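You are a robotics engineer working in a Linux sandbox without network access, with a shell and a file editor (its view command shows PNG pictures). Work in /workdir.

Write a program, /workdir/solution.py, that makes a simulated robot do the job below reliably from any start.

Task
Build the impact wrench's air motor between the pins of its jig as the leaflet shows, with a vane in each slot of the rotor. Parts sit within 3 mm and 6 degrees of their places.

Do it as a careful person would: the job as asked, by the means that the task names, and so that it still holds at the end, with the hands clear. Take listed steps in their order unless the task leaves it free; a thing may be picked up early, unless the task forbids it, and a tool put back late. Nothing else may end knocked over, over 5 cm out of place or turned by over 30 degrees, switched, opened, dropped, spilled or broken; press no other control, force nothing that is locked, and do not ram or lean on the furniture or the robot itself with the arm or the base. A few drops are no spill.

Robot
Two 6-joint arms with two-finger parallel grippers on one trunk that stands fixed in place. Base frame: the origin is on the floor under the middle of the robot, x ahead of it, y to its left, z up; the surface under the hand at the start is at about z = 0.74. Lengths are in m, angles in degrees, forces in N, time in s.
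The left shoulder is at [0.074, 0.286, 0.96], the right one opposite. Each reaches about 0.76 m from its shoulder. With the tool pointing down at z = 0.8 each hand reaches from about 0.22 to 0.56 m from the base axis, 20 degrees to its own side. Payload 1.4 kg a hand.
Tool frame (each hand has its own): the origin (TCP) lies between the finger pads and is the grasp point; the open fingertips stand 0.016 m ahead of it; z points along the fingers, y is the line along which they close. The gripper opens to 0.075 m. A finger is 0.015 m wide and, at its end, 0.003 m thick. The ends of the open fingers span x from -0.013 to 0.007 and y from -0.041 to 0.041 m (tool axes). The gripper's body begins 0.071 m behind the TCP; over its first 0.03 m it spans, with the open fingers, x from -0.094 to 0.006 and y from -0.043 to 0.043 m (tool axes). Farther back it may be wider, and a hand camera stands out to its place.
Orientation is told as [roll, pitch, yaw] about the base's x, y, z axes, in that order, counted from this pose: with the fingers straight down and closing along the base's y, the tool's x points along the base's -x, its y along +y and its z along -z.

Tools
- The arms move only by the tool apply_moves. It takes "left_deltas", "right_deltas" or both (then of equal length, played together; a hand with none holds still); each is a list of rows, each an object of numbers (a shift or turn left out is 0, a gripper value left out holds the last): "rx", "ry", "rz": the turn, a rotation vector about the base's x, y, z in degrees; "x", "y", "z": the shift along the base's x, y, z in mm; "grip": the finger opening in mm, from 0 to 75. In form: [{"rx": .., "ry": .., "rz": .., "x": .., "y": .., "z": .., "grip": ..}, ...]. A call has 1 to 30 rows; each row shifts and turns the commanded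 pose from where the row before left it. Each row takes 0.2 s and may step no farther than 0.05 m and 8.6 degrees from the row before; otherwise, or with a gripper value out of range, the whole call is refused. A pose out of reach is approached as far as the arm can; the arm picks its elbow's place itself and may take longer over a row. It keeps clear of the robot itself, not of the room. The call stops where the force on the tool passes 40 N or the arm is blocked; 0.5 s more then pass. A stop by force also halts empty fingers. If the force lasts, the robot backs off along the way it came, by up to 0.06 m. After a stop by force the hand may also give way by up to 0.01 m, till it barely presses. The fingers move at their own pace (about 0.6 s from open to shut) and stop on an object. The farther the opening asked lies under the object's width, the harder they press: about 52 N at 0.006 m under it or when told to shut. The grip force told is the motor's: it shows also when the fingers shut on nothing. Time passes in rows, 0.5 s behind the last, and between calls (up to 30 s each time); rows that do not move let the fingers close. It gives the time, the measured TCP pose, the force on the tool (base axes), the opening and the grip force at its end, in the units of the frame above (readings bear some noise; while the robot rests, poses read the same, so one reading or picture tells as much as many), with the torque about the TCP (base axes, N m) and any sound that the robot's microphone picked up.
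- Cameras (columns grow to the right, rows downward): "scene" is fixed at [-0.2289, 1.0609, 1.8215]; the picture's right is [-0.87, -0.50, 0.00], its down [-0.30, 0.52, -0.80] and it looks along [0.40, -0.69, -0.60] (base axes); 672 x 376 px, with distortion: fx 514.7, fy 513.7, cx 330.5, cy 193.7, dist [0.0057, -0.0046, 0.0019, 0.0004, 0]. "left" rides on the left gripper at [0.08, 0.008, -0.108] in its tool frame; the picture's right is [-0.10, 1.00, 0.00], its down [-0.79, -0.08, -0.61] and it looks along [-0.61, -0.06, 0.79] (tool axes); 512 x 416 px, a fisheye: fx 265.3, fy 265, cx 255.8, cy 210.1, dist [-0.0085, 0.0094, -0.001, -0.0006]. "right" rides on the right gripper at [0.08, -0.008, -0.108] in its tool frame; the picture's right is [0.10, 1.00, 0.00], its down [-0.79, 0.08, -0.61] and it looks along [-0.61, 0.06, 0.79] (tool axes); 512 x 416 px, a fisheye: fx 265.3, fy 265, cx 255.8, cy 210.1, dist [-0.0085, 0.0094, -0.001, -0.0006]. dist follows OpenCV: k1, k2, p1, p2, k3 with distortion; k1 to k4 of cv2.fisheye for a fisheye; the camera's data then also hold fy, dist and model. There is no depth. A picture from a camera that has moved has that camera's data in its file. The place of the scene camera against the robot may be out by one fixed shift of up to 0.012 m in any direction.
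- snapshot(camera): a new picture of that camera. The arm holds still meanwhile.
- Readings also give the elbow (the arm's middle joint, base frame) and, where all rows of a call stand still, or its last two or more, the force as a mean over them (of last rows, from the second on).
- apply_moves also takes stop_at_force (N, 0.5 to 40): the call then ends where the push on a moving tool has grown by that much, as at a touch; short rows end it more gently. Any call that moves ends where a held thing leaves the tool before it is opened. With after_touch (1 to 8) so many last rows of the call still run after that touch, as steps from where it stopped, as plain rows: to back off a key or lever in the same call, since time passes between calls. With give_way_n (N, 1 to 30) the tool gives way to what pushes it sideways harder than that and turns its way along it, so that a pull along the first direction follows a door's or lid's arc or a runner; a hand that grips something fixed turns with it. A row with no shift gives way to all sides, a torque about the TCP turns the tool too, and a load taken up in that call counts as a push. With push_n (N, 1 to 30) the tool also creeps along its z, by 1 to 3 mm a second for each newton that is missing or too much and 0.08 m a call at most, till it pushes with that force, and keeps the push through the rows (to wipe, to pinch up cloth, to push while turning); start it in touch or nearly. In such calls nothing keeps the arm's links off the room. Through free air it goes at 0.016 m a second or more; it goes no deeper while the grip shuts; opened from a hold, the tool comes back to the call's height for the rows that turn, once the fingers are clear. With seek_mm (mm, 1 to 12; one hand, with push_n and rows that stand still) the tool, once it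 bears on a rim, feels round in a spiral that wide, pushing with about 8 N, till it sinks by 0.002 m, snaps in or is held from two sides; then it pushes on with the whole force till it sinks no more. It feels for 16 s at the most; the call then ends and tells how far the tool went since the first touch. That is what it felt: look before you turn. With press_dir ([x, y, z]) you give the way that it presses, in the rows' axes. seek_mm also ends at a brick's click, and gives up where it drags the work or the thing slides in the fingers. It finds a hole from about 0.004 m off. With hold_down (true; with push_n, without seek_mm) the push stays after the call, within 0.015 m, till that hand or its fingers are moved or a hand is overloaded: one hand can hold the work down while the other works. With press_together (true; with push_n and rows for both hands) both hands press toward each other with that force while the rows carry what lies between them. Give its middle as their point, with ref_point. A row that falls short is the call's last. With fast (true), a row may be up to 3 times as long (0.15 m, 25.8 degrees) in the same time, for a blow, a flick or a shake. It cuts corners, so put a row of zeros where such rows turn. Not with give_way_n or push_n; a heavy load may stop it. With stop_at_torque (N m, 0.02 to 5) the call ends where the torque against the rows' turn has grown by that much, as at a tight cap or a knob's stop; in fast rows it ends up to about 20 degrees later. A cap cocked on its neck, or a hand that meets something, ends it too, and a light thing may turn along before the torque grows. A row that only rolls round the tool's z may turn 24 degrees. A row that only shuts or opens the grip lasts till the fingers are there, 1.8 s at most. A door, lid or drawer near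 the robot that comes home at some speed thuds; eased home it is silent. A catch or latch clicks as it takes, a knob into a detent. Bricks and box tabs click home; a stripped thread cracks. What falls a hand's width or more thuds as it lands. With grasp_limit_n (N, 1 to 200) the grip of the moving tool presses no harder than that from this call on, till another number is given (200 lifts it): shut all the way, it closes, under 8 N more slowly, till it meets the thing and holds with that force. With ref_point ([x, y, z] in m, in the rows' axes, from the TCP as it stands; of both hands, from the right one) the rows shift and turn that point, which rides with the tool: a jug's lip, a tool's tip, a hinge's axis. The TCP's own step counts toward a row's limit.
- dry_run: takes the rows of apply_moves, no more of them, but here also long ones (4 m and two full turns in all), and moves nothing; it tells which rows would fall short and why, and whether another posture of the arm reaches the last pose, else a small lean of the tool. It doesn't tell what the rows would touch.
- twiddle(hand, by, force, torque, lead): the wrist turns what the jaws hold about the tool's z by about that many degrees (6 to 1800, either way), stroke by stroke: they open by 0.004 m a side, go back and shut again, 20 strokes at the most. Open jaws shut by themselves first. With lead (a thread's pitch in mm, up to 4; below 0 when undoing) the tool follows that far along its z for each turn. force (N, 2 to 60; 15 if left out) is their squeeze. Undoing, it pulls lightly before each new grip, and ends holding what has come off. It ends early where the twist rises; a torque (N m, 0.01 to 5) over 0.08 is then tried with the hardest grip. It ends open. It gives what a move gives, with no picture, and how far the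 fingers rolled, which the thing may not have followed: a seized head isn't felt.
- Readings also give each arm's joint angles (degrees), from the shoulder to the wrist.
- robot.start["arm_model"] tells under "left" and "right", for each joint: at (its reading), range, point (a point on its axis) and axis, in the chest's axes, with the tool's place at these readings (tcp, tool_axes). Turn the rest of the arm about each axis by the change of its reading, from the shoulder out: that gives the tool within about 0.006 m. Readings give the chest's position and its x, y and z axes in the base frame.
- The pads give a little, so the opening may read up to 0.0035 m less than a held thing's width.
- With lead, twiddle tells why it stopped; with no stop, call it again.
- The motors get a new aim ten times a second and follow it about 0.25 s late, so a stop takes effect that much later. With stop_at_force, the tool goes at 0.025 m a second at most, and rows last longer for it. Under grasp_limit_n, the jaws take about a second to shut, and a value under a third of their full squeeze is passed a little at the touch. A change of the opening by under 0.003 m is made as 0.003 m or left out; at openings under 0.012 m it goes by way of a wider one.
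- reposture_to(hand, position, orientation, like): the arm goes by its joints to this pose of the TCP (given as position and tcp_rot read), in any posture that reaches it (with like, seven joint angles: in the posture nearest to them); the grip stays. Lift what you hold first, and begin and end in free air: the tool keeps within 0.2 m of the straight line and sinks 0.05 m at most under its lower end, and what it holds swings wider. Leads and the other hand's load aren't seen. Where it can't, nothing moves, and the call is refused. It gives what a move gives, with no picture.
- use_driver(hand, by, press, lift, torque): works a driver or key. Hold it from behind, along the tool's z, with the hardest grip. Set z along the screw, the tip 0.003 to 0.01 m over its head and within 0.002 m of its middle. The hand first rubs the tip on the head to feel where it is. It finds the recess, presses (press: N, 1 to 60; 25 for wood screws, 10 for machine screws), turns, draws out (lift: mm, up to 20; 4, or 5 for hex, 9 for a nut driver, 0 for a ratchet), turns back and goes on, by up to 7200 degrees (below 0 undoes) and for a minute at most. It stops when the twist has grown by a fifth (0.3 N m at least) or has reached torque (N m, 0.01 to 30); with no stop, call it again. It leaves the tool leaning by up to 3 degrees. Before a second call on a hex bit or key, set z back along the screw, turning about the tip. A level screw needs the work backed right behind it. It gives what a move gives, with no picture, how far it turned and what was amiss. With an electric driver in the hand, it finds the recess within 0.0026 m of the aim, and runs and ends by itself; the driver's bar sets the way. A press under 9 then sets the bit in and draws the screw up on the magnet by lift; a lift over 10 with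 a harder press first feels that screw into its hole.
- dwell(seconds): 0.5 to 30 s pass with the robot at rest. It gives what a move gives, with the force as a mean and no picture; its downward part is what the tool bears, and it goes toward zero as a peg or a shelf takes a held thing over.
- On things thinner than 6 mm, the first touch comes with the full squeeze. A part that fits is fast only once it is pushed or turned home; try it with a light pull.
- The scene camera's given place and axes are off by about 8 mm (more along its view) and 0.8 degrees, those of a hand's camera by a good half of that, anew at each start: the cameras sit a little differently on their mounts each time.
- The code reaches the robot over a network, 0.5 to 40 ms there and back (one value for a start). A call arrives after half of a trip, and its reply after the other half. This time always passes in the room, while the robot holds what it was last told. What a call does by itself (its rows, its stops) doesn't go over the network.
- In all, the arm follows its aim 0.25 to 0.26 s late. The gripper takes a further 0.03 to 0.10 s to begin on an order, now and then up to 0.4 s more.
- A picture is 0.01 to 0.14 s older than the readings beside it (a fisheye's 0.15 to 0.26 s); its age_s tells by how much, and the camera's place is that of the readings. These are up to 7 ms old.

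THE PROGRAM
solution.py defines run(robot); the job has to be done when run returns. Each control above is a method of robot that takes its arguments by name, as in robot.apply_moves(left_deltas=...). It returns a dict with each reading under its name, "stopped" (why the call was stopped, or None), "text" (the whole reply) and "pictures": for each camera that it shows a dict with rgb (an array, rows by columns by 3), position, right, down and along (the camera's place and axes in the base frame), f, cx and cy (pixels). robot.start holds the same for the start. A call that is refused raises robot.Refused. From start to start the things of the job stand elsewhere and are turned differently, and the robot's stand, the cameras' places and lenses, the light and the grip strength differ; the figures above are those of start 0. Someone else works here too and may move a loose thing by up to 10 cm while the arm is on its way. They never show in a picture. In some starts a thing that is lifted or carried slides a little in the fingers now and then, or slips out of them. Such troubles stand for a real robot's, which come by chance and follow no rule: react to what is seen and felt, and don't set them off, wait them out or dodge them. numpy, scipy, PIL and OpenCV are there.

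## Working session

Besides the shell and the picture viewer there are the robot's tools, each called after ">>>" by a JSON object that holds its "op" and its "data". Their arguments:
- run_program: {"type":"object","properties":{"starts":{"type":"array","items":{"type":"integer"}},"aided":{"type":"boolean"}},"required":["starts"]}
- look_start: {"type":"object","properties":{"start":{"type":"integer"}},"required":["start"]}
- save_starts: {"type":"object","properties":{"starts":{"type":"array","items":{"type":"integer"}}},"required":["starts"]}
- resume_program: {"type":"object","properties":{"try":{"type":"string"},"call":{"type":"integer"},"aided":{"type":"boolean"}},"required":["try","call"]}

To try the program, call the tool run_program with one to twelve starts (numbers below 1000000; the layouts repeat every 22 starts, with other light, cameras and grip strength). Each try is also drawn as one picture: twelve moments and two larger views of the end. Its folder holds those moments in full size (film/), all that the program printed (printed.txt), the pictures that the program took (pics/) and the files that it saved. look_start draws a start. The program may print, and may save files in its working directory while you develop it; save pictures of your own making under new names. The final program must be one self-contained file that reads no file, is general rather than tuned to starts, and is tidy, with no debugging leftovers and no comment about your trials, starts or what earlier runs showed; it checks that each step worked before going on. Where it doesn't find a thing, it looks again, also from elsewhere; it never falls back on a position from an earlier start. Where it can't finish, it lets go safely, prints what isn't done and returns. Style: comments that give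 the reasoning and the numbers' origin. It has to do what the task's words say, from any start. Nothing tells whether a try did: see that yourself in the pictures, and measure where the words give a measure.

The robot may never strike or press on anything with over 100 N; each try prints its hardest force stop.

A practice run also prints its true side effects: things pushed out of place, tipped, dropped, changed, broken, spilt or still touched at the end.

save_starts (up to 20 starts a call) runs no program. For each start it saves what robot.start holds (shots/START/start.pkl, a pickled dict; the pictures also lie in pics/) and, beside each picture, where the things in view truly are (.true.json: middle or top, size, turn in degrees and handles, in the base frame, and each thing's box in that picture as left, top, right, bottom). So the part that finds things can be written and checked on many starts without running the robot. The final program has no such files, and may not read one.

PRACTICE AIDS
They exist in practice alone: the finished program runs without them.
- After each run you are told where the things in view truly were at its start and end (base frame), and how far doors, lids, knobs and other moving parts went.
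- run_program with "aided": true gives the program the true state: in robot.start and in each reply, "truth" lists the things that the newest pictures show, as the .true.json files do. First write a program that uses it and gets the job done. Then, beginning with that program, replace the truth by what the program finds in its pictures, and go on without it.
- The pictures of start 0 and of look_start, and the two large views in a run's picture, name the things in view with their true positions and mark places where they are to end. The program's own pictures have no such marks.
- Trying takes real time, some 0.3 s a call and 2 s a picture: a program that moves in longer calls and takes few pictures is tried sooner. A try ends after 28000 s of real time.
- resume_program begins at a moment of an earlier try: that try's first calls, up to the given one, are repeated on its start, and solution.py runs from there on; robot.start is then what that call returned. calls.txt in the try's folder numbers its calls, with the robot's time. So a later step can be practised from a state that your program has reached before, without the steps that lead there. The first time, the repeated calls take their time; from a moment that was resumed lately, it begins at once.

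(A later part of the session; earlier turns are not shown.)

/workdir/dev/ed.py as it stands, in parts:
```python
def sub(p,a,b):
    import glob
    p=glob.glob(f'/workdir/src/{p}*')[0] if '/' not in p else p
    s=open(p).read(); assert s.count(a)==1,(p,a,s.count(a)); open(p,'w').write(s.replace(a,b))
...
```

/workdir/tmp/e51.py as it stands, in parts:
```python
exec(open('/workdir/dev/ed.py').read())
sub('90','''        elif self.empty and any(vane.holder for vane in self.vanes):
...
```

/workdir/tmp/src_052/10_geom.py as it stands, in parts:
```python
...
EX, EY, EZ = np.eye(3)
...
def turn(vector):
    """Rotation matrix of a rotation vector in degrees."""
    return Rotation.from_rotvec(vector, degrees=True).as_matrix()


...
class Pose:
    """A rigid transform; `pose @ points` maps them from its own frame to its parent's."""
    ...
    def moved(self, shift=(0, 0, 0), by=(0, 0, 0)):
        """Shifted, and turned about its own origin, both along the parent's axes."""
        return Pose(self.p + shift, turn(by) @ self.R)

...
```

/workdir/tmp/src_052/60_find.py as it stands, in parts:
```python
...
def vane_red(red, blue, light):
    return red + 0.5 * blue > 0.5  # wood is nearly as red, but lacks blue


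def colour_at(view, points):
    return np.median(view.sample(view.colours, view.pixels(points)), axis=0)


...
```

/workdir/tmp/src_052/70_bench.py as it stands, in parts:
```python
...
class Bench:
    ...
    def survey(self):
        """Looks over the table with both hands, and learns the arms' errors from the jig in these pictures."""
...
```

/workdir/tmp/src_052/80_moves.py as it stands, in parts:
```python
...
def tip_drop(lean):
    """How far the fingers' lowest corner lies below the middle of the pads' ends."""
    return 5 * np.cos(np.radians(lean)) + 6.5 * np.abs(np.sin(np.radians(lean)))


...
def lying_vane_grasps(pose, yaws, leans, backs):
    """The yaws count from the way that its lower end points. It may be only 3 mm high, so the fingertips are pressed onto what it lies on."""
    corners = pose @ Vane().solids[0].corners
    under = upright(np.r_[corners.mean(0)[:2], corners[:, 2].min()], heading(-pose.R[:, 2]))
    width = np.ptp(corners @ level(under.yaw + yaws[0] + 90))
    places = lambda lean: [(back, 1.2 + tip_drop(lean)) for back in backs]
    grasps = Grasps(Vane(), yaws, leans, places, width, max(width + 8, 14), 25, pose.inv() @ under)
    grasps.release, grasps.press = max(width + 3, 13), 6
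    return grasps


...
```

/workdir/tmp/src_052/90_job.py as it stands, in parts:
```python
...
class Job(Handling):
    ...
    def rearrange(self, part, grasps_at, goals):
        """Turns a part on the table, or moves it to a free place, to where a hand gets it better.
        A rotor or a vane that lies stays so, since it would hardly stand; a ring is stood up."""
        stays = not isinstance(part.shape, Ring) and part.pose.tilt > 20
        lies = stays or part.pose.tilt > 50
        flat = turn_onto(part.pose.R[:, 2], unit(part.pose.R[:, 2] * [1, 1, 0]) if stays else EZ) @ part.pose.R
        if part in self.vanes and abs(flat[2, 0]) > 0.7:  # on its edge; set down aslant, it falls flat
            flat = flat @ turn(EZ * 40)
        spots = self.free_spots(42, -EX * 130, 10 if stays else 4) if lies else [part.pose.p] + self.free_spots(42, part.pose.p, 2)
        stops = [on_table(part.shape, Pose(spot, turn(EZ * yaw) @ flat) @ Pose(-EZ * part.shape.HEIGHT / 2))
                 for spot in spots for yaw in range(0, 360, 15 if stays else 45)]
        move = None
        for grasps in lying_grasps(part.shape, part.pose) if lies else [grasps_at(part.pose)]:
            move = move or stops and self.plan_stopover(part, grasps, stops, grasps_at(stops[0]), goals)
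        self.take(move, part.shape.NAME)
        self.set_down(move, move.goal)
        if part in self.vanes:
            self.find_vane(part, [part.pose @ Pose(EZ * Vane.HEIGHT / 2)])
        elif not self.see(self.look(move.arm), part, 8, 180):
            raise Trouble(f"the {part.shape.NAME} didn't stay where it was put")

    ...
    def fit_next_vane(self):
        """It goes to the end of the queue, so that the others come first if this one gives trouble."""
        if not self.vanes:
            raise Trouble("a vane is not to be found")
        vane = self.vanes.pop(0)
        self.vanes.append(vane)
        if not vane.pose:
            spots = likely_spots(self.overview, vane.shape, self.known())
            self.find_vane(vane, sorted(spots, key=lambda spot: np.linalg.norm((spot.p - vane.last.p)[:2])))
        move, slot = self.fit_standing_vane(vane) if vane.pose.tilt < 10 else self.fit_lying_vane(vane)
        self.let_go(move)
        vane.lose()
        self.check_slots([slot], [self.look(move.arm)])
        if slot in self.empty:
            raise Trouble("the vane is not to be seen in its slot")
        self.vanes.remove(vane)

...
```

```bash
cd /workdir && cat src/60_find* src/70_bench*
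```

```text
# ---------------------------------------------------------------- finding the things
# The colours' bounds (see View.colours) lie between the green table's and the things', in any light.

# Shares of a shape's edges that must be there. True fits reach 0.55 to 0.85, the best false one
# of a wide search hardly 0.4, and a fit to the place that a thing has left 0.3 at the most.
STILL_THERE, SEEN, CLEARLY = 0.35, 0.42, 0.56
WORK_AREA = (-320, -340), (460, 760)  # corner and size: all that the arms reach around the jig


def not_table(red, blue, light):
    return (red > 0.1) | (blue > 0.12) | (light < -0.7)


def wood(red, blue, light):
    return (red > 0.06) & (red - blue > 0.15)  # wide, since a bright picture clips its red


def jig_blue(red, blue, light):
    return blue - 0.5 * red > 0.15


def vane_red(red, blue, light):
    return red + 0.5 * blue > 0.5  # wood is nearly as red, but lacks blue


def colour_at(view, points):
    return np.median(view.sample(view.colours, view.pixels(points)), axis=0)


def trusted(found, count):
    """A fit of fewer edges than this may be chance."""
    return found if found.count >= count else Fit(found.pose)


def find_jig(view):
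    """Before the jig is known, the room's frame is the robot's."""
    spots = Plan([view], (280, -250), (440, 560), 6, [], jig_blue).spots(Jig(), range(-40, 41, 10), 3)
    return best(trusted(search(view, Jig(), [spot.moved(by=EZ * yaw) for yaw in (-7, 0, 7)], [20, 20, 12, 3, 3, 20]), 150)
                for spot in spots)


def likely_spots(views, shape, known):
    """Where on the table a blob has about this shape's size and is not yet accounted for."""
    if isinstance(shape, Leaflet):
        return [Pose(EX * 120)]
    if isinstance(shape, Rack):
        return Plan(views, *WORK_AREA, shape.HEIGHT, known, wood).spots(shape, range(0, 180, 6), 5)
    if isinstance(shape, Vane):  # it may also lie on the jig or the rack
        screens = [(other, pose) for other, pose in known if not isinstance(other, (Jig, Rack))]
        return [spot for height in (4, 22) for spot in Plan(views, *WORK_AREA, height, screens, vane_red).spots(shape, [0], 4)
                if abs(ground(spot.p, known) - height) < 8]
    if isinstance(shape, Ring):
        return Plan(views, *WORK_AREA, 0.9 * shape.HEIGHT, known, not_table).spots(shape, [0], 6)
    # The rotor mirrors the table, so its blob may be fainter than many others.
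    return [spot for spot in Plan(views, *WORK_AREA, 24, known, not_table).spots(shape, [0], 14)
            if clearance(spot.p[None] + EZ * 18, known) > 4]


def clearance(points, known):
    return min(shape.gap(pose.inv() @ points).min() for shape, pose in known)


def ground(point, known):
    """The height of the table, the jig's plate or the rack at a place."""
    heights = np.arange(0, 24, 0.2)
    column = point * [1, 1, 0] + heights[:, None] * EZ
    return heights[np.min([shape.gap(pose.inv() @ column) for shape, pose in known], axis=0) <= 0].max(initial=0)


def find_leaflet(view, shape, spot, known):
    poses = [spot.moved(EX * x, EZ * yaw) for x in (-45, -15, 15, 45) for yaw in (-6, 0, 6)]
    found = trusted(search(view, shape, poses, [15, 0.1, 0.1, 0.1, 0.1, 4], known, keep=1), 60)
    return Fit(upright(found.pose.p * EX, found.pose.yaw), found.score, found.count)


def right_shade(view, shape, pose):
    """The two end plates are of one size, but the black one is darker than the table and the bronze one is not."""
    if not isinstance(shape, (BlackPlate, BronzePlate)):
        return True
    return (colour_at(view, pose @ arc(20, shape.HEIGHT)[:, :3])[2] < -0.12) == isinstance(shape, BlackPlate)


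def find_ring(view, shape, spot, known):
    found = locate(view, shape, [spot], [15, 15, 3, 1, 1, 30], known, pixels_for(view, spot.p, 16))
    return trusted(found, 130) if right_shade(view, shape, found.pose) else Fit(found.pose)


def find_rack(view, shape, spot, known):
    poses = [spot.moved(by=EZ * yaw) for yaw in (-5, 0, 5)]
    found = trusted(search(view, shape, poses, [15, 15, 3, 1, 1, 8], known, pixels_for(view, spot.p, 20)), 100)
    quarters = [rectangle(*sorted((10 * a, 46 * a)), *sorted((15 * b, 76 * b)), shape.HEIGHT) for a in (-1, 1) for b in (-1, 1)]
    if not all(wood(*colour_at(view, found.pose @ quarter[:, :3])) for quarter in quarters):
        return Fit(found.pose)
    # Both ends have the same outline; the vanes, redder than the wood, tell them apart.
    redness = lambda pose: sum(colour_at(view, pose @ line((x, y, 22), (x, y, 42))[:, :3])[0] for x, y, _ in shape.SLOTS)
    return Fit(max((found.pose @ upright((0, 0, 0), yaw) for yaw in (0, 180)), key=redness), found.score, found.count)


def find_standing_rotor(view, shape, spot, known):
    """In the rack's hole, or on its stub."""
    pose = upright(np.r_[spot.p[:2], max(spot.p[2], shape.STUB)])
    return trusted(locate(view, shape, [pose], [12, 12, 3, 1.5, 1.5, 30], known, pixels_for(view, spot.p, 22)), 150)


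def grain(views, middle, count):
    """The few directions, level or sloping, along which most edges near a point run in all these views."""
    steps = np.arange(-18, 19, 1.5)
    points = middle + np.stack(np.meshgrid(steps, steps, [0, 10]), -1).reshape(-1, 3)
    ways, slopes = np.meshgrid(np.arange(-88, 92, 4), np.arange(-40, 41, 5), indexing="ij")
    directions = (attitude(ways.ravel(), slopes.ravel()) @ -EX).reshape(ways.shape + (3,))
    votes = 0
    for view in views:
        change = np.column_stack([view.sample(slope, view.pixels(points)).mean(1) for slope in view.slopes])
        weight = np.minimum(np.linalg.norm(change, axis=1), 15)
        # Seen from the camera, a direction along its line of sight would fit every edge.
        seen = unit(directions - (directions @ unit(middle - view.pose.p))[..., None] * unit(middle - view.pose.p))
        votes = votes + np.log(np.exp(-0.5 * (seen @ unit(view.per_mm(points, change)).T / 0.07) ** 2) @ weight + 1)
    peaks = np.argwhere(votes == cv2.dilate(votes, np.ones((7, 7))))
    return directions[tuple(peaks[np.argsort(-votes[tuple(peaks.T)])[:count]].T)]


def resting_poses(views, shape, point):
    """The poses in which a thing may have come to rest around a point of the table, or of something on it."""
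    if isinstance(shape, Rotor):
        axes = [end * axis for axis in grain(views, point + EZ * shape.RADIUS, 2) for end in (1, -1)]
        turns = [turn_onto(EZ, axis) @ turn(EZ * spin) for axis in axes + [EZ] for spin in (0, 15, 30, 45)]
    else:
        turns = [np.eye(3)] + [turn(tilt * level(way)) for tilt in (15, 30, 45) for way in np.arange(0, 360, 900 / tilt)]
    if isinstance(shape, Cylinder):  # its ends are alike: the one toward the robot is taken for the top; it rolls onto its thick wall
        turns += [turn(EZ * way) @ turn(EX * 90) for way in range(-180, 0, 10)]
    return [on_table(shape, Pose(point, R) @ Pose(-EZ * shape.HEIGHT / 2)).moved(EZ * point[2]) for R in turns]


def fallen(shape):
    """A fallen ring's faces mirror other things than an upright one's, so its outline may have edges of any kind."""
    if not isinstance(shape, Ring):
        return shape
    return Only(shape, lambda eye: np.c_[shape.outline(eye)[:, :6], np.full(len(shape.outline(eye)), ANY)])


def rests(shape, pose, known):
    """Whether a thing at this pose touches something and its core is sunk into nothing, as far as a first sighting tells."""
    points = pose @ shape.points
    core = 0.7 * points + 0.3 * points.mean(0)
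    gap = lambda some: min(clearance(some, known), some[:, 2].min())
    return gap(points) < 8 and gap(core) > -4


def find_fallen(views, shape, spot, known):
    """A thing that may lie or lean any way, also on another one. That takes views from several sides."""
    heights = np.arange(0, 90, 2.0)
    around = spot.p * [1, 1, 0] + heights[:, None] * EZ
    top = heights[np.min([other.gap(pose.inv() @ around) for other, pose in known], axis=0) < 20].max(initial=0) - 18
    rough, spread, middle = fallen(shape), [15, 15, 8, 8, 8, 8], Pose(EZ * shape.HEIGHT / 2)

    def judged(pose):
        """Each view gets a fit of its own. Only the rotor's ends tell which way round it lies, so they count extra."""
        pose = fit(views, shape, pose, spread, known, (3, 2.5, 2)).pose
        parts = [shape, Only(shape, shape.ends) if isinstance(shape, Rotor) else rough]
        fits = [[fit(view, part, pose, [1] * 6, known, (2, 1.2)) for view in views] for part in parts]
        score = np.mean([sum(one.score * one.count for one in some) / (sum(one.count for one in some) + 8) for some in fits])
        return Fit(pose, score * (rests(shape, pose, known) and right_shade(views[0], shape, pose)))

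    def best_near(poses, count):
        starts = ranked([slide_in_views(views, rough, pose) for pose in poses], 16)
        poses = [found.pose for found in ranked([fit(views, rough, start.pose, spread, known, (5, 4, 3, 2.5)) for start in starts], count)]
        if isinstance(shape, Ring):
            poses = [turned for pose in poses[:2] for view in views for turned in spin_to_marks(view, shape, pose, known, keep=1)]
        else:
            poses += [pose @ Pose(EZ * shape.HEIGHT, turn(EX * 180)) for pose in poses]
        return best(judged(pose) for pose in poses)

    found = best_near([pose for height in np.arange(0, max(top, 0) + 12, 20)
                       for pose in resting_poses(views, shape, spot.p * [1, 1, 0] + EZ * height)], 4)
    for _ in range(2 if found.score > 0.3 else 0):  # a fit stops at the first edges that it meets; a nudge may lead on to the right ones
        nudged = [found.pose @ middle @ Pose(R=turn(angle * axis)) @ middle.inv() for axis in (EX, EY, EZ) for angle in (-8, 8)]
        found = best([found, best_near(nudged, 2)])
    return found


def find_fallen_vane(views, shape, spot, known):
    """Flat, on its edge, on its end, or back in a slot of the rack. Its ends are alike: the top is taken to point about as the spot's z does."""
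    fits, spread, middle = [], [15, 15, 1, 0.1, 0.1, 10], EZ * shape.HEIGHT / 2
    for tipped, rolled, sunk in ((90, 0, 0), (90, 90, 0), (0, 0, 0), (0, 0, Rack.HEIGHT - Rack.SLOTS[0][2])):
        R = turn(EX * tipped) @ turn(EZ * rolled)
        resting = lambda point, R: on_table(shape, Pose(point - R @ middle, R)).moved(EZ * (ground(point, known) - sunk))
        starts = [slide_in_views(views, shape, resting(spot.p, turn(EZ * (heading(spot.R[:, 2]) + way)) @ R)) for way in range(0, 180, 10)]
        for start in ranked(starts, 3):
            pose = resting(start.pose @ middle, start.pose.R)
            pose = fit(views, shape, pose, spread, known, (8, 6, 4, 3, 2.5, 2)).pose
            pose = resting(pose @ middle, pose.R)
            own = [fit(view, shape, pose, [1.5, 1.5, 1.5, 0.1, 0.1, 2], known, (3, 2, 1.2)) for view in views]
            if np.median([vane_red(*colour_at(view, pose @ middle[None])) * 1 for view in views]):
                fits.append(Fit(pose, sum(one.score * one.count for one in own) / (sum(one.count for one in own) + 20)))
    return best(fits)


FINDERS = {Leaflet: find_leaflet, BlackPlate: find_ring, BronzePlate: find_ring, Cylinder: find_ring,
           Rack: find_rack, Rotor: find_standing_rotor}


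def along_slot(pose):
    """Points on the rotor's top, three abreast and 0.1 mm apart, in the slot along its x: from where even
    a vane that has slid right out lies, to just past the cylinder's wall."""
    wall = Cylinder.BORE + Cylinder.BORE_AT[1] * np.cos(np.radians(pose.yaw))
    radii = np.arange(13, wall + 1.2, 0.1)
    return radii, pose @ np.array([[(r, y, Rotor.HEIGHT) for y in (-0.6, 0, 0.6)] for r in radii])


def slot_shows(view, pose, known):
    points = along_slot(pose)[1][::5, 1]
    return view.shows(view.pixels(points)).all() and not hidden(points + EZ * 0.5, view.pose.p, view.hand + known, 0.4).any()


def vane_off_hub(view, pose):
    """How far the vane in that slot has slid out from the hub, going by where its red ends; None if the slot is empty.
    Deep shadow may be as red as a vane, so a fifth of the lightness is added: that gives under 0.12, or over 0.33."""
    radii, points = along_slot(pose)
    red, _, light = view.sample(view.colours, view.pixels(points[radii < 16.5].reshape(-1, 3))).T
    if np.percentile(red, 65) + 0.2 * np.median(light) < 0.22:
        return None
    redness = view.sample(view.rgb, view.pixels(points)).mean(1) @ [1, -1, 0]
    fall = (redness[:-10] - redness[10:]) * (radii[5:-5] > 16.8)
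    return radii[5 + fall.argmax()] - Rotor.SLOT_R - 2 * Vane.HALF_X

# ---------------------------------------------------------------- what the robot knows of the bench

ON_BLACK = Jig.SEAT + 12
ON_CYLINDER = ON_BLACK + Cylinder.HEIGHT


class Thing:
    """`pose` is where it was last seen, in the room. While a hand holds it, `grip` is its pose in the tool frame.
    `seat` is a part's place in the jig or a vane's in the rack; while it sits there, that is its `holder`."""

    def __init__(self, shape, seat=None, holder=None):
        self.shape, self.seat, self.holder = shape, seat, holder
        self.pose = self.grip = self.last = None

    def lose(self, where=None):
        """Its place is no longer known; the last one tells where to look first."""
        self.last, self.pose, self.grip = where or self.pose or self.last, None, None


def play_in_grip(thing):
    """The covariance of a held thing's pose in the tool frame. The pads centre it and square it;
    it may slide along them, swing about the line between them, and a round thing may roll."""
    if isinstance(thing.shape, Vane):  # one from the rack is seen edge on, and only its sliding lengthwise can be told
        slide, swing = (0.1, 0.1) if thing.pose.tilt < 10 else (1, 2)
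        return covariance([slide, 0.4, slide, 0.5, swing, 0.3]) + along(3 * thing.grip.R[:, 2], np.zeros(3))
    return covariance([3, 0.4, 3, 0.5, 4, 0.5]) + along(np.zeros(3), 4 * thing.grip.R[:, 2])


class Bench:
    # Where each arm looks over the table from: the distance from its waist, the heading toward
    # the robot's middle, the height and the lean. The leaflet stays clear of the hand at that height.
    LOOKOUTS = [(320, 10, 240, 0), (440, 8, 230, 10), (450, 33, 220, 10), (370, 38, 230, 3)]
    OTHERWISE = [(0, 0), (25, 6), (15, -7)]  # each new survey looks from a little elsewhere: nearer, and aside

    def __init__(self, robot):
        self.robot, self.calibration = robot, Calibration()
        self.arms = [Arm(robot, side, self.calibration) for side in ("left", "right")]
        self.jig, self.leaflet, self.rack = Thing(Jig()), Thing(Leaflet()), Thing(Rack())
        self.black, self.cylinder = Thing(BlackPlate(), EZ * Jig.SEAT), Thing(Cylinder(), EZ * ON_BLACK)
        self.rotor, self.bronze = Thing(Rotor(), EZ * ON_BLACK), Thing(BronzePlate(), EZ * ON_CYLINDER)
        self.vanes = [Thing(Vane(), slot, self.rack) for slot in Rack.SLOTS]  # those not yet in the rotor
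        self.overview, self.table, self.surveys = [], None, 0
< truncated lines 269-301 >
...m, arm.reading, carried, 8 if arm.travelled else 4)
        arm.correction = view.tool @ expected.inv()
        arm.slack = view.tool.minus(self.calibration.true(arm, arm.aim))
        arm.travelled = False
        return view

    def sight_jig(self, view, arm, reading, carried, error):
        """Corrects a view's pose, which may be off by `error` mm, by the jig in it, or else by the cylinder that sits in that."""
        spread = [error, error, error, error / 5, error / 5, error / 5]
        for anchor in [self.jig] + [self.cylinder] * (self.cylinder.holder is self.jig):
            pose = anchor.pose
            found = search(view, anchor.shape, [pose], spread, self.known(anchor), pixels_for(view, pose.p, 1.5 * error))
            view.anchored = found.score > SEEN and found.count > 100
            if view.anchored:
                if arm.travelled and anchor is self.jig:
                    self.calibration.learn(arm, reading, found)
                view.place(pose @ found.pose.inv() @ view.tool, arm.mount, carried)
                return

    def measure_grip(self, view, thing, others):
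        spread = play_in_grip(thing)
        found = fit(view, thing.shape, thing.grip, spread, others)
        if found.score < CLEARLY and thing.shape.SYMMETRY:
            swung = [Pose(EZ * PAD, turn(EY * angle)) @ Pose(-EZ * PAD) @ thing.grip for angle in range(-40, 41, 10)]
            anew = locate(view, thing.shape, swung, spread, others, 24, within=15)
            if anew.score * min(anew.count, found.count) > (found.score + 0.08) * found.count:
                found = anew
        if found.score > SEEN:
            thing.grip = found.pose

    def see(self, view, thing, error=5.0, within=15.0):
        """Finds a thing anew within about `error` mm and `within` degrees of its last place; tells whether it was there."""
        if thing is self.jig:
            return view.anchored
        if thing.holder is self.jig:
            return self.see_seated(view, thing, within)
        if thing.holder is self.rack:  # a vane alone is too small and too like its neighbours
            return self.see(view, self.rack, error) and self.see_racked(view, thing)
        racked = [vane for vane in self.vanes if vane.holder is thing]
        shape, pose = Rack([vane.seat for vane in racked]) if racked else thing.shape, thing.pose
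        spread = [error, error, error / 2, 1, 1, 4]
        if pose.tilt > 10:  # one picture doesn't tell how far off a fallen thing is, nor how it slopes along the line of sight
            sight, shape = unit(pose @ (EZ * shape.HEIGHT / 2) - view.pose.p), fallen(shape)
            spread = covariance([error] * 3 + [0.1] * 3) - along(0.9999 * error * sight, np.zeros(3))
            spread += sum(along(np.zeros(3), 5 * axis) for axis in ([sight, pose.R[:, 2]] if shape.SYMMETRY else [EZ]))
        others, radius = self.known(thing, *racked), pixels_for(view, pose.p, 1.5 * error)
        found = locate(view, shape, [pose], spread, others, radius, within)
        if shape.SYMMETRY:  # the outline alone may slip where a face mirrors the dark hand
            found = best([found, search(view, shape, [pose], spread, others, radius, keep=4)])
        if found.score < STILL_THERE or found.count < 30:
            return found.count < 30 and thing in self.vanes  # the rack's edge is enough to hide one that lies
        self.note(thing, found.pose)
        return True

    def note(self, thing, pose):
        thing.pose = pose
        for vane in self.vanes:
            if vane.holder is thing:
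                vane.pose = pose @ Pose(vane.seat)

    def see_seated(self, view, thing, within=180):
        """Tells whether a part is at its place in the jig."""
        pose, spread, others = upright(thing.seat, thing.pose.yaw if thing.pose else 0), [1, 1, 0.4, 0.2, 0.2, 4], self.known(thing)
        # In the stack, rims lie close to each other, and a search by the outline may slip to a neighbour's.
        found = best([fit(view, thing.shape, pose, spread, others),
                      locate(view, thing.shape, [pose], spread, others, pixels_for(view, pose.p, 4.5), within)])
        if found.score < SEEN or found.count < 30 or np.linalg.norm(found.pose.p - thing.seat) > 2.5:
            return False
        thing.pose, thing.holder = found.pose, self.jig
        return True

    def see_racked(self, view, vane):
        """Tells whether a vane may be in its slot of the rack. Seen edge on, it only shows its place sideways."""
        pose = vane.pose
        found = search(view, vane.shape, [pose], [1, 1, 0.7, 0.5, 0.5, 1], self.known(vane), pixels_for(view, pose.p, 3))
        if found.score > STILL_THERE:
            vane.pose = pose @ Pose(EY * (pose.inv() @ found.pose.p))
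        return found.score > 0.15 or found.count < 30  # most empty slots score less

    def survey(self):
        """Looks over the table with both hands, and learns the arms' errors from the jig in these pictures."""
        shots, (back, aside) = [], self.OTHERWISE[self.surveys % len(self.OTHERWISE)]
        self.surveys += 1
        for arm in self.arms:
            for distance, inward, height, lean in self.LOOKOUTS:
                yaw = -(inward + aside) * arm.outward
                place = arm.chain.points[0] * [1, 1, 0] + (distance - back) * level(yaw) + EZ * (TABLE + height)
                self.travel(arm, self.calibration.true(arm, arm.within_reach(Pose(place, attitude(yaw, lean)))))
                if arm.opening < OPEN - 2:
                    arm.fingers(OPEN)
                shots.append((arm, self.picture(arm), arm.reading))
            if arm.mount is arm.told_mount:
                found = best(measure_mount(picture, arm.told_mount) for _, picture, _ in shots[-2:])
                if found.score < CLEARLY:
                    raise Trouble(f"the {arm.side} camera doesn't show its fingers")
                arm.mount = found.pose
        carried = [(Hand(OPEN), Pose())]
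        views = [(View(picture), arm, reading) for arm, picture, reading in shots]
        place = lambda view, arm, reading: view.place(self.calibration.true(arm, reading), arm.mount, carried)
        if not self.jig.pose:
            for shot in views:
                place(*shot)
            found = best(find_jig(view) for view, _, _ in views[1:3] + views[5:7])
            if found.score < SEEN:
                raise Trouble("the jig is not to be found")
            self.calibration.base = upright(found.pose.p * [1, 1, 0], found.pose.yaw).inv() @ self.calibration.base
            self.jig.pose = Pose()
        for shot in sorted(views, key=lambda shot: np.linalg.norm(self.calibration.true(*shot[1:]).p)):
            place(*shot)
            self.sight_jig(*shot, carried, 25)
        for shot in views:
            place(*shot)
        self.overview = [view for view, _, _ in views]
        self.table = Plan(self.overview, *WORK_AREA, 10, [], not_table)
        loose = [thing for thing in self.things[2:] if thing.holder is not self.jig]
        for thing in loose:
            thing.lose()
        for thing in [self.leaflet] * (not self.leaflet.pose) + loose:
            if thing not in self.vanes and not self.find(thing):  # the vanes are found with their rack
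                raise Trouble(f"the {thing.shape.NAME} is not to be found")

    def find(self, thing):
        """Looks for a thing in the overview and, where that leaves a doubt, from close up."""
        finder, known, last = FINDERS[type(thing.shape)], self.known(thing), thing.last
        spots, found = likely_spots(self.overview, thing.shape, known), Fit(Pose())
        if thing is self.rack and last:
            spots.insert(0, last)
        if thing is self.rotor:  # likeliest in its rack, or near where it last was
            hole = self.rack.pose @ Pose(np.r_[Rack.HOLE, Rack.HEIGHT])
            spots = [hole] + sorted(spots, key=lambda spot: np.linalg.norm((spot.p - (last or hole).p)[:2]))[:4]
        for spot in spots:
            middle = spot.p + EZ * 15
            clear = [view for view in self.overview
                     if view.shows(view.pixels(middle), 20) and not hidden(middle[None], view.pose.p, view.hand, 5)[0]]
            clear.sort(key=lambda view: np.linalg.norm(view.pose.p - middle))
            found = best([found] + [finder(view, thing.shape, spot, known) for view in clear[:3]])
            if found.score > CLEARLY:
                break
        if found.score < CLEARLY and thing is not self.leaflet:
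            found = self.find_close_up(thing, spots[thing is self.rotor:], found)
        if found.score < SEEN:
            return False
        # With few vanes left the rack's ends look alike, but nobody turns it round.
        reversed_ = thing is self.rack and last and abs(wrap(found.pose.yaw - last.yaw)) > 90
        self.note(thing, found.pose @ upright((0, 0, 0), 180) if reversed_ else found.pose)
        return True

    def find_close_up(self, thing, spots, guess):
        """Goes from place to place. A part that has fallen on the jig or the rack leaves no blob, so these are searched too."""
        finder, known = FINDERS[type(thing.shape)], self.known(thing)
        places = [[guess.pose]] * bool(guess.score > SEEN) + [[spot] for spot in spots]
        if thing is not self.rack:
            on_rack = [self.rack.pose @ Pose((x, y, 0)) for y in (55, 5, -45) for x in (-23, 23)]
            places += [[Pose()], on_rack] if thing is self.rotor else [[Pose()]]
        if thing.last:
            places.sort(key=lambda place: np.linalg.norm((place[0].p - thing.last.p)[:2]) + 60 * all(place[0] is not spot for spot in spots))
        for place in places:
            middle = np.mean([spot.p for spot in place], axis=0)
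            views = [self.inspect(middle)]
            found = finder(views[0], thing.shape, place[0], known)
            found.score *= rests(thing.shape, found.pose, known)
            if found.score < CLEARLY and thing is not self.rack:
                for _ in range(2):
                    views.append(self.inspect(middle, views))
                found = best(find_fallen(views, thing.shape, spot, known) for spot in place)
            if found.score > SEEN:
                return found
        return Fit(Pose())

    def find_vane(self, vane, spots):
        """One that has fallen, and may lie at one of these places."""
        for spot in spots:
            with suppress(Trouble):
                views = []
                for _ in range(3):
                    views.append(self.inspect(spot.p, views))
                found = find_fallen_vane(views, vane.shape, spot, self.known(vane))
                if found.score > SEEN:
                    vane.pose, slot = found.pose, self.rack.pose @ Pose(vane.seat)
                    if found.pose.tilt < 10 and np.linalg.norm(found.pose.p - slot.p) < 8:  # it has dropped back
                        vane.pose, vane.holder = slot, self.rack
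                    return
        raise Trouble("a vane is not to be found")

    def free_spots(self, radius, near, count):
        """Places on the table with nothing within `radius`, well apart, the nearest to a point first."""
        steps = np.arange(-radius, radius + 1, Plan.CELL)
        points = self.table.points * [1, 1, 0]
        taken = ~self.table.seen | (self.table.marked > 0.5)
        free = cv2.filter2D(taken.astype(np.float32), -1, (np.hypot(*np.meshgrid(steps, steps)) <= radius).astype(np.float32)) < 8
        for shape, pose in self.known():
            free &= shape.gap(pose.inv() @ (points + EZ * 3)) > radius
        points, spots = points[free], []
        while len(points) and len(spots) < count:
            spots.append(points[np.linalg.norm(points - near, axis=1).argmin()])
            points = points[np.linalg.norm(points - spots[-1], axis=1) > 45]
        return spots

    def inspect(self, point, before=()):
        """A view of a place on the table from as near as is safe, and from another side than those before."""
        yaws, leans, back, aside = (grid.ravel() for grid in np.meshgrid(range(-100, 101, 10), range(0, 51, 10), (0, 40, 110), (-40, 0, 40)))
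        R = attitude(yaws, leans)
        p = point * [1, 1, 0] + EZ * (OVER_ALL + 18) + back[:, None] * (attitude(yaws, 0) @ EX) + aside[:, None] * R[..., 1]
        sights = heading((point - p - R @ self.arms[0].mount.p).T)
        apart = np.min([np.abs(wrap(sights - heading(point - view.pose.p))) for view in before] + [60 + 0 * yaws], axis=0)
        merits = np.array([self.ease(arm, p, R, [OPEN], [0], self.known()) for arm in self.arms])
        merits += 0.7 * apart - 0.2 * leans - 0.1 * np.abs(yaws) - 0.15 * back - 0.2 * np.abs(aside)
        if merits.max() == -np.inf:
            raise Trouble("a place on the table is out of reach")
        side, choice = np.unravel_index(merits.argmax(), merits.shape)
        self.travel(self.arms[side], Pose(p[choice], R[choice]))
        return self.look(self.arms[side])

    def ease(self, arm, p, R, openings, lifts, obstacles):
        """How well each of many tool poses suits: -inf if a joint or something around forbids it.
        The joints must also allow the poses that lie higher by `lifts`."""
        room = np.min([arm.chain.room(self.calibration.joints(arm, p + EZ * lift, R)) for lift in lifts], axis=0)
        ease, usable = np.full(len(p), -np.inf), np.flatnonzero(room > 3)
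        hands = [Hand(opening, whole=True) for opening in openings]
        for first in range(0, len(usable), 200):  # a few at a time, to spare memory
            some = usable[first:first + 200]
            ease[some] = np.minimum(room[some], 15) + np.min([self.leeway(hand, p[some], R[some], obstacles) for hand in hands], axis=0)
        for pose in arm.failed_at:
            ease -= 25 * (np.linalg.norm(p - pose.p, axis=1) < 50) * (np.linalg.norm(turn_of(R @ pose.R.T), axis=1) < 8)
        return ease

    def leeway(self, hand, p, R, obstacles):
        """Rates how clear of everything a hand is at each of these poses."""
        points = hand.points @ R.transpose(0, 2, 1) + p[:, None]
        gap = (points[..., 2] * np.where(hand.points[:, 2] > 0, 3, 1)).min(1)  # the tips may come close to the table
        around = np.vstack([pose @ shape.points for shape, pose in obstacles])
        around = around[np.linalg.norm(around[:, None] - p[None, ::7], axis=2).min(1) < 200]
        gap = np.minimum(gap, hand.gap((around - p[:, None]) @ R).min(1, initial=np.inf))
        for shape, pose in obstacles:
            gap = np.minimum(gap, shape.gap(pose.inv() @ points).min(1) - (3 if isinstance(shape, Leaflet) else 0))
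        # Other things on the bench are not modelled: the hand's bulk should keep above them.
        bulk = points[:, hand.points[:, 2] < -30]
        risk = (self.table.at(self.table.marked, bulk) * np.clip(55 - bulk[..., 2], 0, 20)).max(1)
        return np.where(gap > 1, 3 * np.minimum(gap, 5) - 0.5 * risk, -np.inf)
```

```bash
cd /workdir && cat > tmp/e1.py <<'E'
exec(open('/workdir/dev/ed.py').read())
sub('80',"[(back, 1.2 + tip_drop(lean)) for back in backs]","[(back, 2 + tip_drop(lean)) for back in backs]")
sub('80',"max(width + 3, 13), 6\n","max(width + 3, 13), 7\n")
sub('90','''        if part in self.vanes and abs(flat[2, 0]) > 0.7:  # on its edge; set down aslant, it falls flat
            flat = flat @ turn(EZ * 40)
''','''        on_edge = part in self.vanes and abs(flat[2, 0]) > 0.7
        if on_edge:  # let go aslant, with the lower finger just over the table, it falls flat
            flat = flat @ turn(EZ * 40)
''')
sub('90','''@ Pose(-EZ * part.shape.HEIGHT / 2))
                 for spot in spots''','''@ Pose(-EZ * part.shape.HEIGHT / 2)).moved(EZ * 9 * on_edge)
                 for spot in spots''')
sub('60','''def vane_red(red, blue, light):
    return red + 0.5 * blue > 0.5  # wood is nearly as red, but lacks blue
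''','''def vane_red(red, blue, light, least=0.5):
    return red + 0.5 * blue > least  # wood is nearly as red, but lacks blue: it gives about 0.3
''')
sub('60',"vane_red(*colour_at(view, pose @ middle[None])) * 1","vane_red(*colour_at(view, pose @ middle[None]), least=0.4) * 1")
sub('90','''        if not vane.pose:
            spots = likely_spots''','''        if not vane.pose:
            self.survey()
            spots = likely_spots''')
E
python tmp/e1.py && sed -n 38,75p src/70_bench.py && cat dev/vdrop.py && cat src/50_arm.py
```

```text
        self.arms = [Arm(robot, side, self.calibration) for side in ("left", "right")]
        self.jig, self.leaflet, self.rack = Thing(Jig()), Thing(Leaflet()), Thing(Rack())
        self.black, self.cylinder = Thing(BlackPlate(), EZ * Jig.SEAT), Thing(Cylinder(), EZ * ON_BLACK)
        self.rotor, self.bronze = Thing(Rotor(), EZ * ON_BLACK), Thing(BronzePlate(), EZ * ON_CYLINDER)
        self.vanes = [Thing(Vane(), slot, self.rack) for slot in Rack.SLOTS]  # those not yet in the rotor
        self.overview, self.table, self.surveys = [], None, 0

    @property
    def things(self):
        return [self.jig, self.leaflet, self.rack, self.bronze, self.black, self.cylinder, self.rotor] + self.vanes

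    def known(self, *but):
        """The (shape, pose) of the things that stand at known places."""
        return [(thing.shape, thing.pose) for thing in self.things if thing.pose and not thing.grip and thing not in but]

    def travel(self, arm, pose):
        for other in self.arms:
            if other is not arm:
                other.park()
        arm.travel(pose)

    def picture(self, arm):
        arm.take_readings(self.robot.dwell(seconds=0.5))  # a picture is up to 0.26 s old
        return self.robot.snapshot(camera=arm.side)["pictures"][arm.side]

    def look(self, arm, load_free=True):
        """Takes a picture. That shows where the tool truly is, if the jig is in it, and how a held thing
        sits in the hand, if that hangs free of other things' edges."""
        view = View(self.picture(arm))
        expected = self.calibration.true(arm, arm.reading)
        tool, carried = arm.correction @ expected, [(Hand(arm.opening), Pose())]
        if arm.held and load_free:
            view.place(Pose(), arm.mount, carried)
            self.measure_grip(view, arm.held, [(shape, tool.inv() @ pose) for shape, pose in self.known()])
        if arm.held:
            carried.append((arm.held.shape, arm.held.grip))
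        view.place(tool, arm.mount, carried)
        if arm.travelled or np.hypot(*tool.p[:2]) < 60:  # from afar, the jig tells a small step less well than the joints do
# one forced drop of a vane: the fingers open early in its carry to the jig
import random
_follow=Arm.follow
_armed=[None]
def follow(self,aims,pace,turning=6.0):
    if _armed[0] is None or not self.held: return _follow(self,aims,pace,turning)
    share=_armed[0]; _armed[0]=None
    rows=[]; play=self.play; self.play=rows.extend; _follow(self,aims,pace,turning); del self.play
    length=np.cumsum([np.linalg.norm([r['x'],r['y'],r['z']]) for r in rows]); k=int(np.searchsorted(length,share*length[-1]))
    rows[k]['grip']=min(75,self.opening+14); thing,self.held=self.held,None
    self.play(rows[:k+4]); self.aim=self.reading; self.fingers(0); self.held=thing
    L('FORCED drop',thing.shape.NAME,'share %.2f'%share)
    self.take_readings(self.robot.dwell(seconds=0.5))
Arm.follow=follow
_put=Job.put_in
def put_in(self,move,*a):
    if move.thing in self.vanes and move.thing.pose.tilt<10 and a[0] is self.rotor:
        _nth[0]-=1
        if _nth[0]==0: _armed[0]=_rng.uniform(0.05,0.6)
    return _put(self,move,*a)
Job.put_in=put_in
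_tries=[0]
_fnv=Job.fit_next_vane
def fnv(self):
    if self.vanes and not self.vanes[0].holder:
        _tries[0]+=1
        if _tries[0]>3: raise KeyboardInterrupt
    _fnv(self)
Job.fit_next_vane=fnv
_init=Job.__init__
def init(self,robot):
    global _rng,_nth
    _rng=random.Random(int(os.getcwd().split('start')[-1])); _nth=[_rng.randint(1,6)]; _init(self,robot)
Job.__init__=init

# ---------------------------------------------------------------- moving an arm
# The room's frame is the jig's: the origin lies on the table under its middle, x points away from its label.

class Trouble(Exception):
    """A step did not work out; whoever started it looks again and tries anew."""


FINGERS_DOWN = np.diag([-1.0, 1.0, -1.0])
TABLE = 740.0  # height in the base frame
OPEN = 75.0
PAD = 11.0  # the middle of the pads' ends lies this far ahead of the TCP
OVER_ALL = 100.0  # loads travel this high: the pins and the rotor's shaft end 86 mm above the table


def attitude(yaw, lean):
    """The tool with its fingers closing level. They lean by `lean` from straight down toward the heading `yaw`."""
    angles = np.stack(np.broadcast_arrays(-np.asarray(lean, float), yaw), -1)
    return Rotation.from_euler("yz", angles, degrees=True).as_matrix() @ FINGERS_DOWN


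class Calibration:
    """Tells where the tools truly are from where they are read, and learns that from sightings of the jig.

    Offsets of the joints and a sag under gravity explain the readings' error to about 1 mm and 0.25 degrees;
    the rest is play. They are kept in a Kalman filter, with the place of the robot's base.
    """
    BASE = [25, 25, 4, 0.3, 0.3, 3]
    ARM = [1.5, 1.5, 1.5, 3, 2.5, 1] + [0.7] * 3 + [1, 1, 1, 0.25, 0.25, 0.25]  # offsets, sag, the hand on its flange
    PLAY = np.diag([1.3, 1.3, 1.3, 0.25, 0.25, 0.25]) ** 2

    def __init__(self):
        self.base = Pose(-EZ * TABLE)
        self.covariance = np.diag(self.BASE + 2 * self.ARM) ** 2
        self.values = np.zeros(len(self.covariance))

    def parts(self, arm, values):
        """The base's pose, the arm's offsets and sags, and the hand's pose on its flange."""
        offsets, sag, flange = np.split(values[6:].reshape(2, -1)[int(arm.side == "right")], [6, 9])
        return self.base.moved(values[:3], values[3:6]), offsets, sag, Pose(flange[:3], turn(flange[3:]))

    def error(self, arm, reading, values):
        """The error as two factors: the true pose is first @ reading @ second."""
        base, offsets, sag, flange = self.parts(arm, values)
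        joints = arm.chain.inverse(reading.p, reading.R)
        tool, points, axes = arm.chain.forward(joints)
        levers = (np.cross(tool @ [-20, 0, -90] - points[1:4], -EZ) * axes[1:4]).sum(1) / [300, 300, 100]
        bent = arm.chain.forward(joints + offsets + np.r_[0, sag * levers, 0, 0])[0]
        return base @ bent @ tool.inv(), flange

    def joints(self, arm, p, R):
        """The joints' readings for many tool poses in the room, with the sag as it is over the jig."""
        base, offsets, sag, _ = self.parts(arm, self.values)
        return arm.chain.inverse(base.inv() @ p, base.R.T @ R) - offsets - np.r_[0, sag * [1.4, 0.8, 0.4], 0, 0]

    def true(self, arm, reading, values=None):
        first, second = self.error(arm, reading, self.values if values is None else values)
        return first @ reading @ second

    def reading_for(self, arm, pose):
        reading = self.base.inv() @ pose
        for _ in range(3):
            first, second = self.error(arm, reading, self.values)
            reading = first.inv() @ pose @ second.inv()
        return reading

    def slopes(self, arm, reading):
        """How the jig would seem to move with each of the values."""
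        back = self.true(arm, reading).inv()
        return np.column_stack([(self.true(arm, reading, self.values + 0.01 * step) @ back).minus(Pose()) / 0.01
                                for step in np.eye(len(self.values))])

    def learn(self, arm, reading, jig):
        slopes = self.slopes(arm, reading)
        miss = jig.pose.minus(Pose())
        spread = slopes @ self.covariance @ slopes.T + self.PLAY + np.linalg.inv(jig.information + 1e-3 * np.eye(6))
        # A sighting far from all that was seen before tells more about the moment than about the arm.
        spread *= max(1.0, miss @ np.linalg.solve(spread, miss) / 20)
        gain = self.covariance @ slopes.T @ np.linalg.inv(spread)
        self.values = self.values - gain @ miss
        self.covariance = self.covariance - gain @ slopes @ self.covariance


class Arm:
    def __init__(self, robot, side, calibration):
        self.robot, self.side, self.calibration = robot, side, calibration
        self.outward = 1 if side == "left" else -1
        start = robot.start
        self.chain = Chain(start["arm_model"][side], Pose(1000 * np.array(start["chest position"]), np.transpose(start["chest axes"])))
        self.held, self.squeezed = None, 0.0  # the thing between the fingers, and the opening as they shut on it
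        self.take_readings(start)
        self.aim = self.reading  # what the arm was last told, in the terms of its readings
        self.slack = np.zeros(6)  # how far the last picture showed the tool from where that should put it
        self.told_mount = self.mount = self.reading.inv() @ View(start["pictures"][side]).told
        self.correction = Pose()  # from the calibration's pose of the tool to the one last seen
        self.travelled = True
        self.failed_at = []  # the tool's poses where a step went wrong; other ways are tried first from then on

    def take_readings(self, reply):
        rotation = Rotation.from_euler("xyz", reply[self.side + "_tcp_rot"], degrees=True).as_matrix() @ FINGERS_DOWN
        self.reading = Pose(1000 * np.array(reply[self.side + "_position"]), rotation)
        self.opening = 1000 * reply[self.side + "_grip_width"]
        self.force = np.array(reply[self.side + "_contact_force"])
        if reply.get("stopped"):
            self.aim = self.reading  # the robot goes on from where the tool is
        if self.held and self.opening < self.squeezed / 2:
            thing, self.held = self.held, None
            thing.lose(self.calibration.true(self, self.reading) @ thing.grip)
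            raise Trouble(f"the {thing.shape.NAME} has slipped from the fingers")

    @property
    def goal(self):
        """Where the tool should be, going by what it was told."""
        return self.calibration.true(self, self.aim).moved(self.slack[:3], self.slack[3:])

    def play(self, rows):
        for first in range(0, len(rows), 30):
            reply = self.robot.apply_moves(**{self.side + "_deltas": rows[first:first + 30]})
            self.take_readings(reply)
            if reply["stopped"]:
                raise Trouble(f"the {self.side} arm was stopped ({reply['stopped']})")

    def follow(self, aims, pace, turning=6.0):
        """Goes through these aims by rows of at most `pace` mm and `turning` degrees."""
        rows = []
        for aim in aims:
            step = aim.minus(self.aim)
            for left in range(int(max(np.linalg.norm(step[:3]) / pace, np.linalg.norm(step[3:]) / turning)) + 1, 0, -1):
                row = (aim.minus(self.aim) / left).round(1)  # the robot takes rows in tenths
                rows.append(dict(zip(("x", "y", "z", "rx", "ry", "rz"), row.tolist())))
                self.aim = self.aim.moved(row[:3], row[3:])
        self.play(rows)

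    def aim_for(self, pose):
        return self.calibration.reading_for(self, pose.moved(-self.slack[:3], -self.slack[3:]))

    def move(self, *poses, pace=10.0, turning=6.0):
        """A short way through poses in the room."""
        self.follow([self.aim_for(pose) for pose in poses], pace, turning)

    def come_down(self, pose):
        """Friction and backlash leave each joint up to 0.3 degrees behind, which swallows a small step.
        So a fine move goes by way of a pose above, from which each joint arrives from the same side each time."""
        aim = self.aim_for(pose)
        joints = self.chain.inverse(aim.p + EZ * 10, aim.R)
        swung = self.chain.forward(joints + [0.6, -0.6, -0.2, 0.7, 1.6, -1.5])[0]  # sideways these cancel at the TCP
        self.follow([swung, aim], pace=4)

    def fingers(self, opening):
        self.play([{"grip": float(np.clip(opening, 0, OPEN))}])

    def lowest(self, pose):
        """The height of the lowest point of the hand and its load."""
        points = Hand(self.opening).points
        if self.held:
            points = np.vstack([points, self.held.grip @ self.held.shape.points])
        return (pose @ points)[:, 2].min()

    def within_reach(self, aim, margin=0.5, elbow=Chain.LEAST_ELBOW):
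        """An aim in free air, drawn toward the arm's waist till the joints have this margin and the elbow this bend."""
        inward = unit((self.chain.points[0] - aim.p) * [1, 1, 0])
        shifts = np.outer(np.arange(0, 150, 3.0), inward)
        joints = self.chain.inverse(aim.p + shifts, np.tile(aim.R, (len(shifts), 1, 1)))
        lack = np.maximum(margin - self.chain.room(joints), elbow - joints[:, 2]).clip(0)
        return aim.moved(shifts[lack.round().argmin()])

    def travel(self, pose):
        """Up, across over everything on the table, and down to a pose."""
        start = self.goal
        self.slack, self.correction, self.travelled = np.zeros(6), Pose(), True
        high = lambda at: at.moved(EZ * max(0.0, OVER_ALL - self.lowest(at)))
        first, last = (self.within_reach(self.aim_for(high(at))) for at in (start, pose))
        ends = [self.chain.inverse(aim.p, aim.R) for aim in (first, last)]
        count = int(max(np.linalg.norm(last.p - first.p) / 28, np.abs(ends[1] - ends[0]).max() / 6)) + 1
        across = []
        for share in np.arange(count + 1) / count:
            # Turning as the joints would keeps them within their ranges.
            aim = Pose(first.p + share * (last.p - first.p), self.chain.forward(ends[0] + share * (ends[1] - ends[0]))[0].R)
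            # On the move, an elbow that is nearly straight overshoots to its end.
            across.append(self.within_reach(self.aim_for(high(self.calibration.true(self, aim))), 4, 48))
        self.follow([first, *across, last, self.aim_for(pose)], pace=30, turning=8)
        # In free air the tool trails its aim by 3 mm at most. More shows that a row fell short, and the robot went on from there.
        for most in (4, 4, 12):
            if np.abs(self.reading.minus(self.aim) * [1, 1, 1, 2, 2, 2]).max() < most:
                return
            self.aim = self.reading
            self.move(pose)
        raise Trouble(f"the {self.side} arm doesn't get to where it is to go")

    def park(self):
        """Out of the other arm's way, beside its own shoulder."""
        pose = self.calibration.true(self, Pose([260, 400 * self.outward, TABLE + 250], attitude(20 * self.outward, 0)))
        if np.linalg.norm(pose.p - self.goal.p) > 60:
            self.travel(pose)
```

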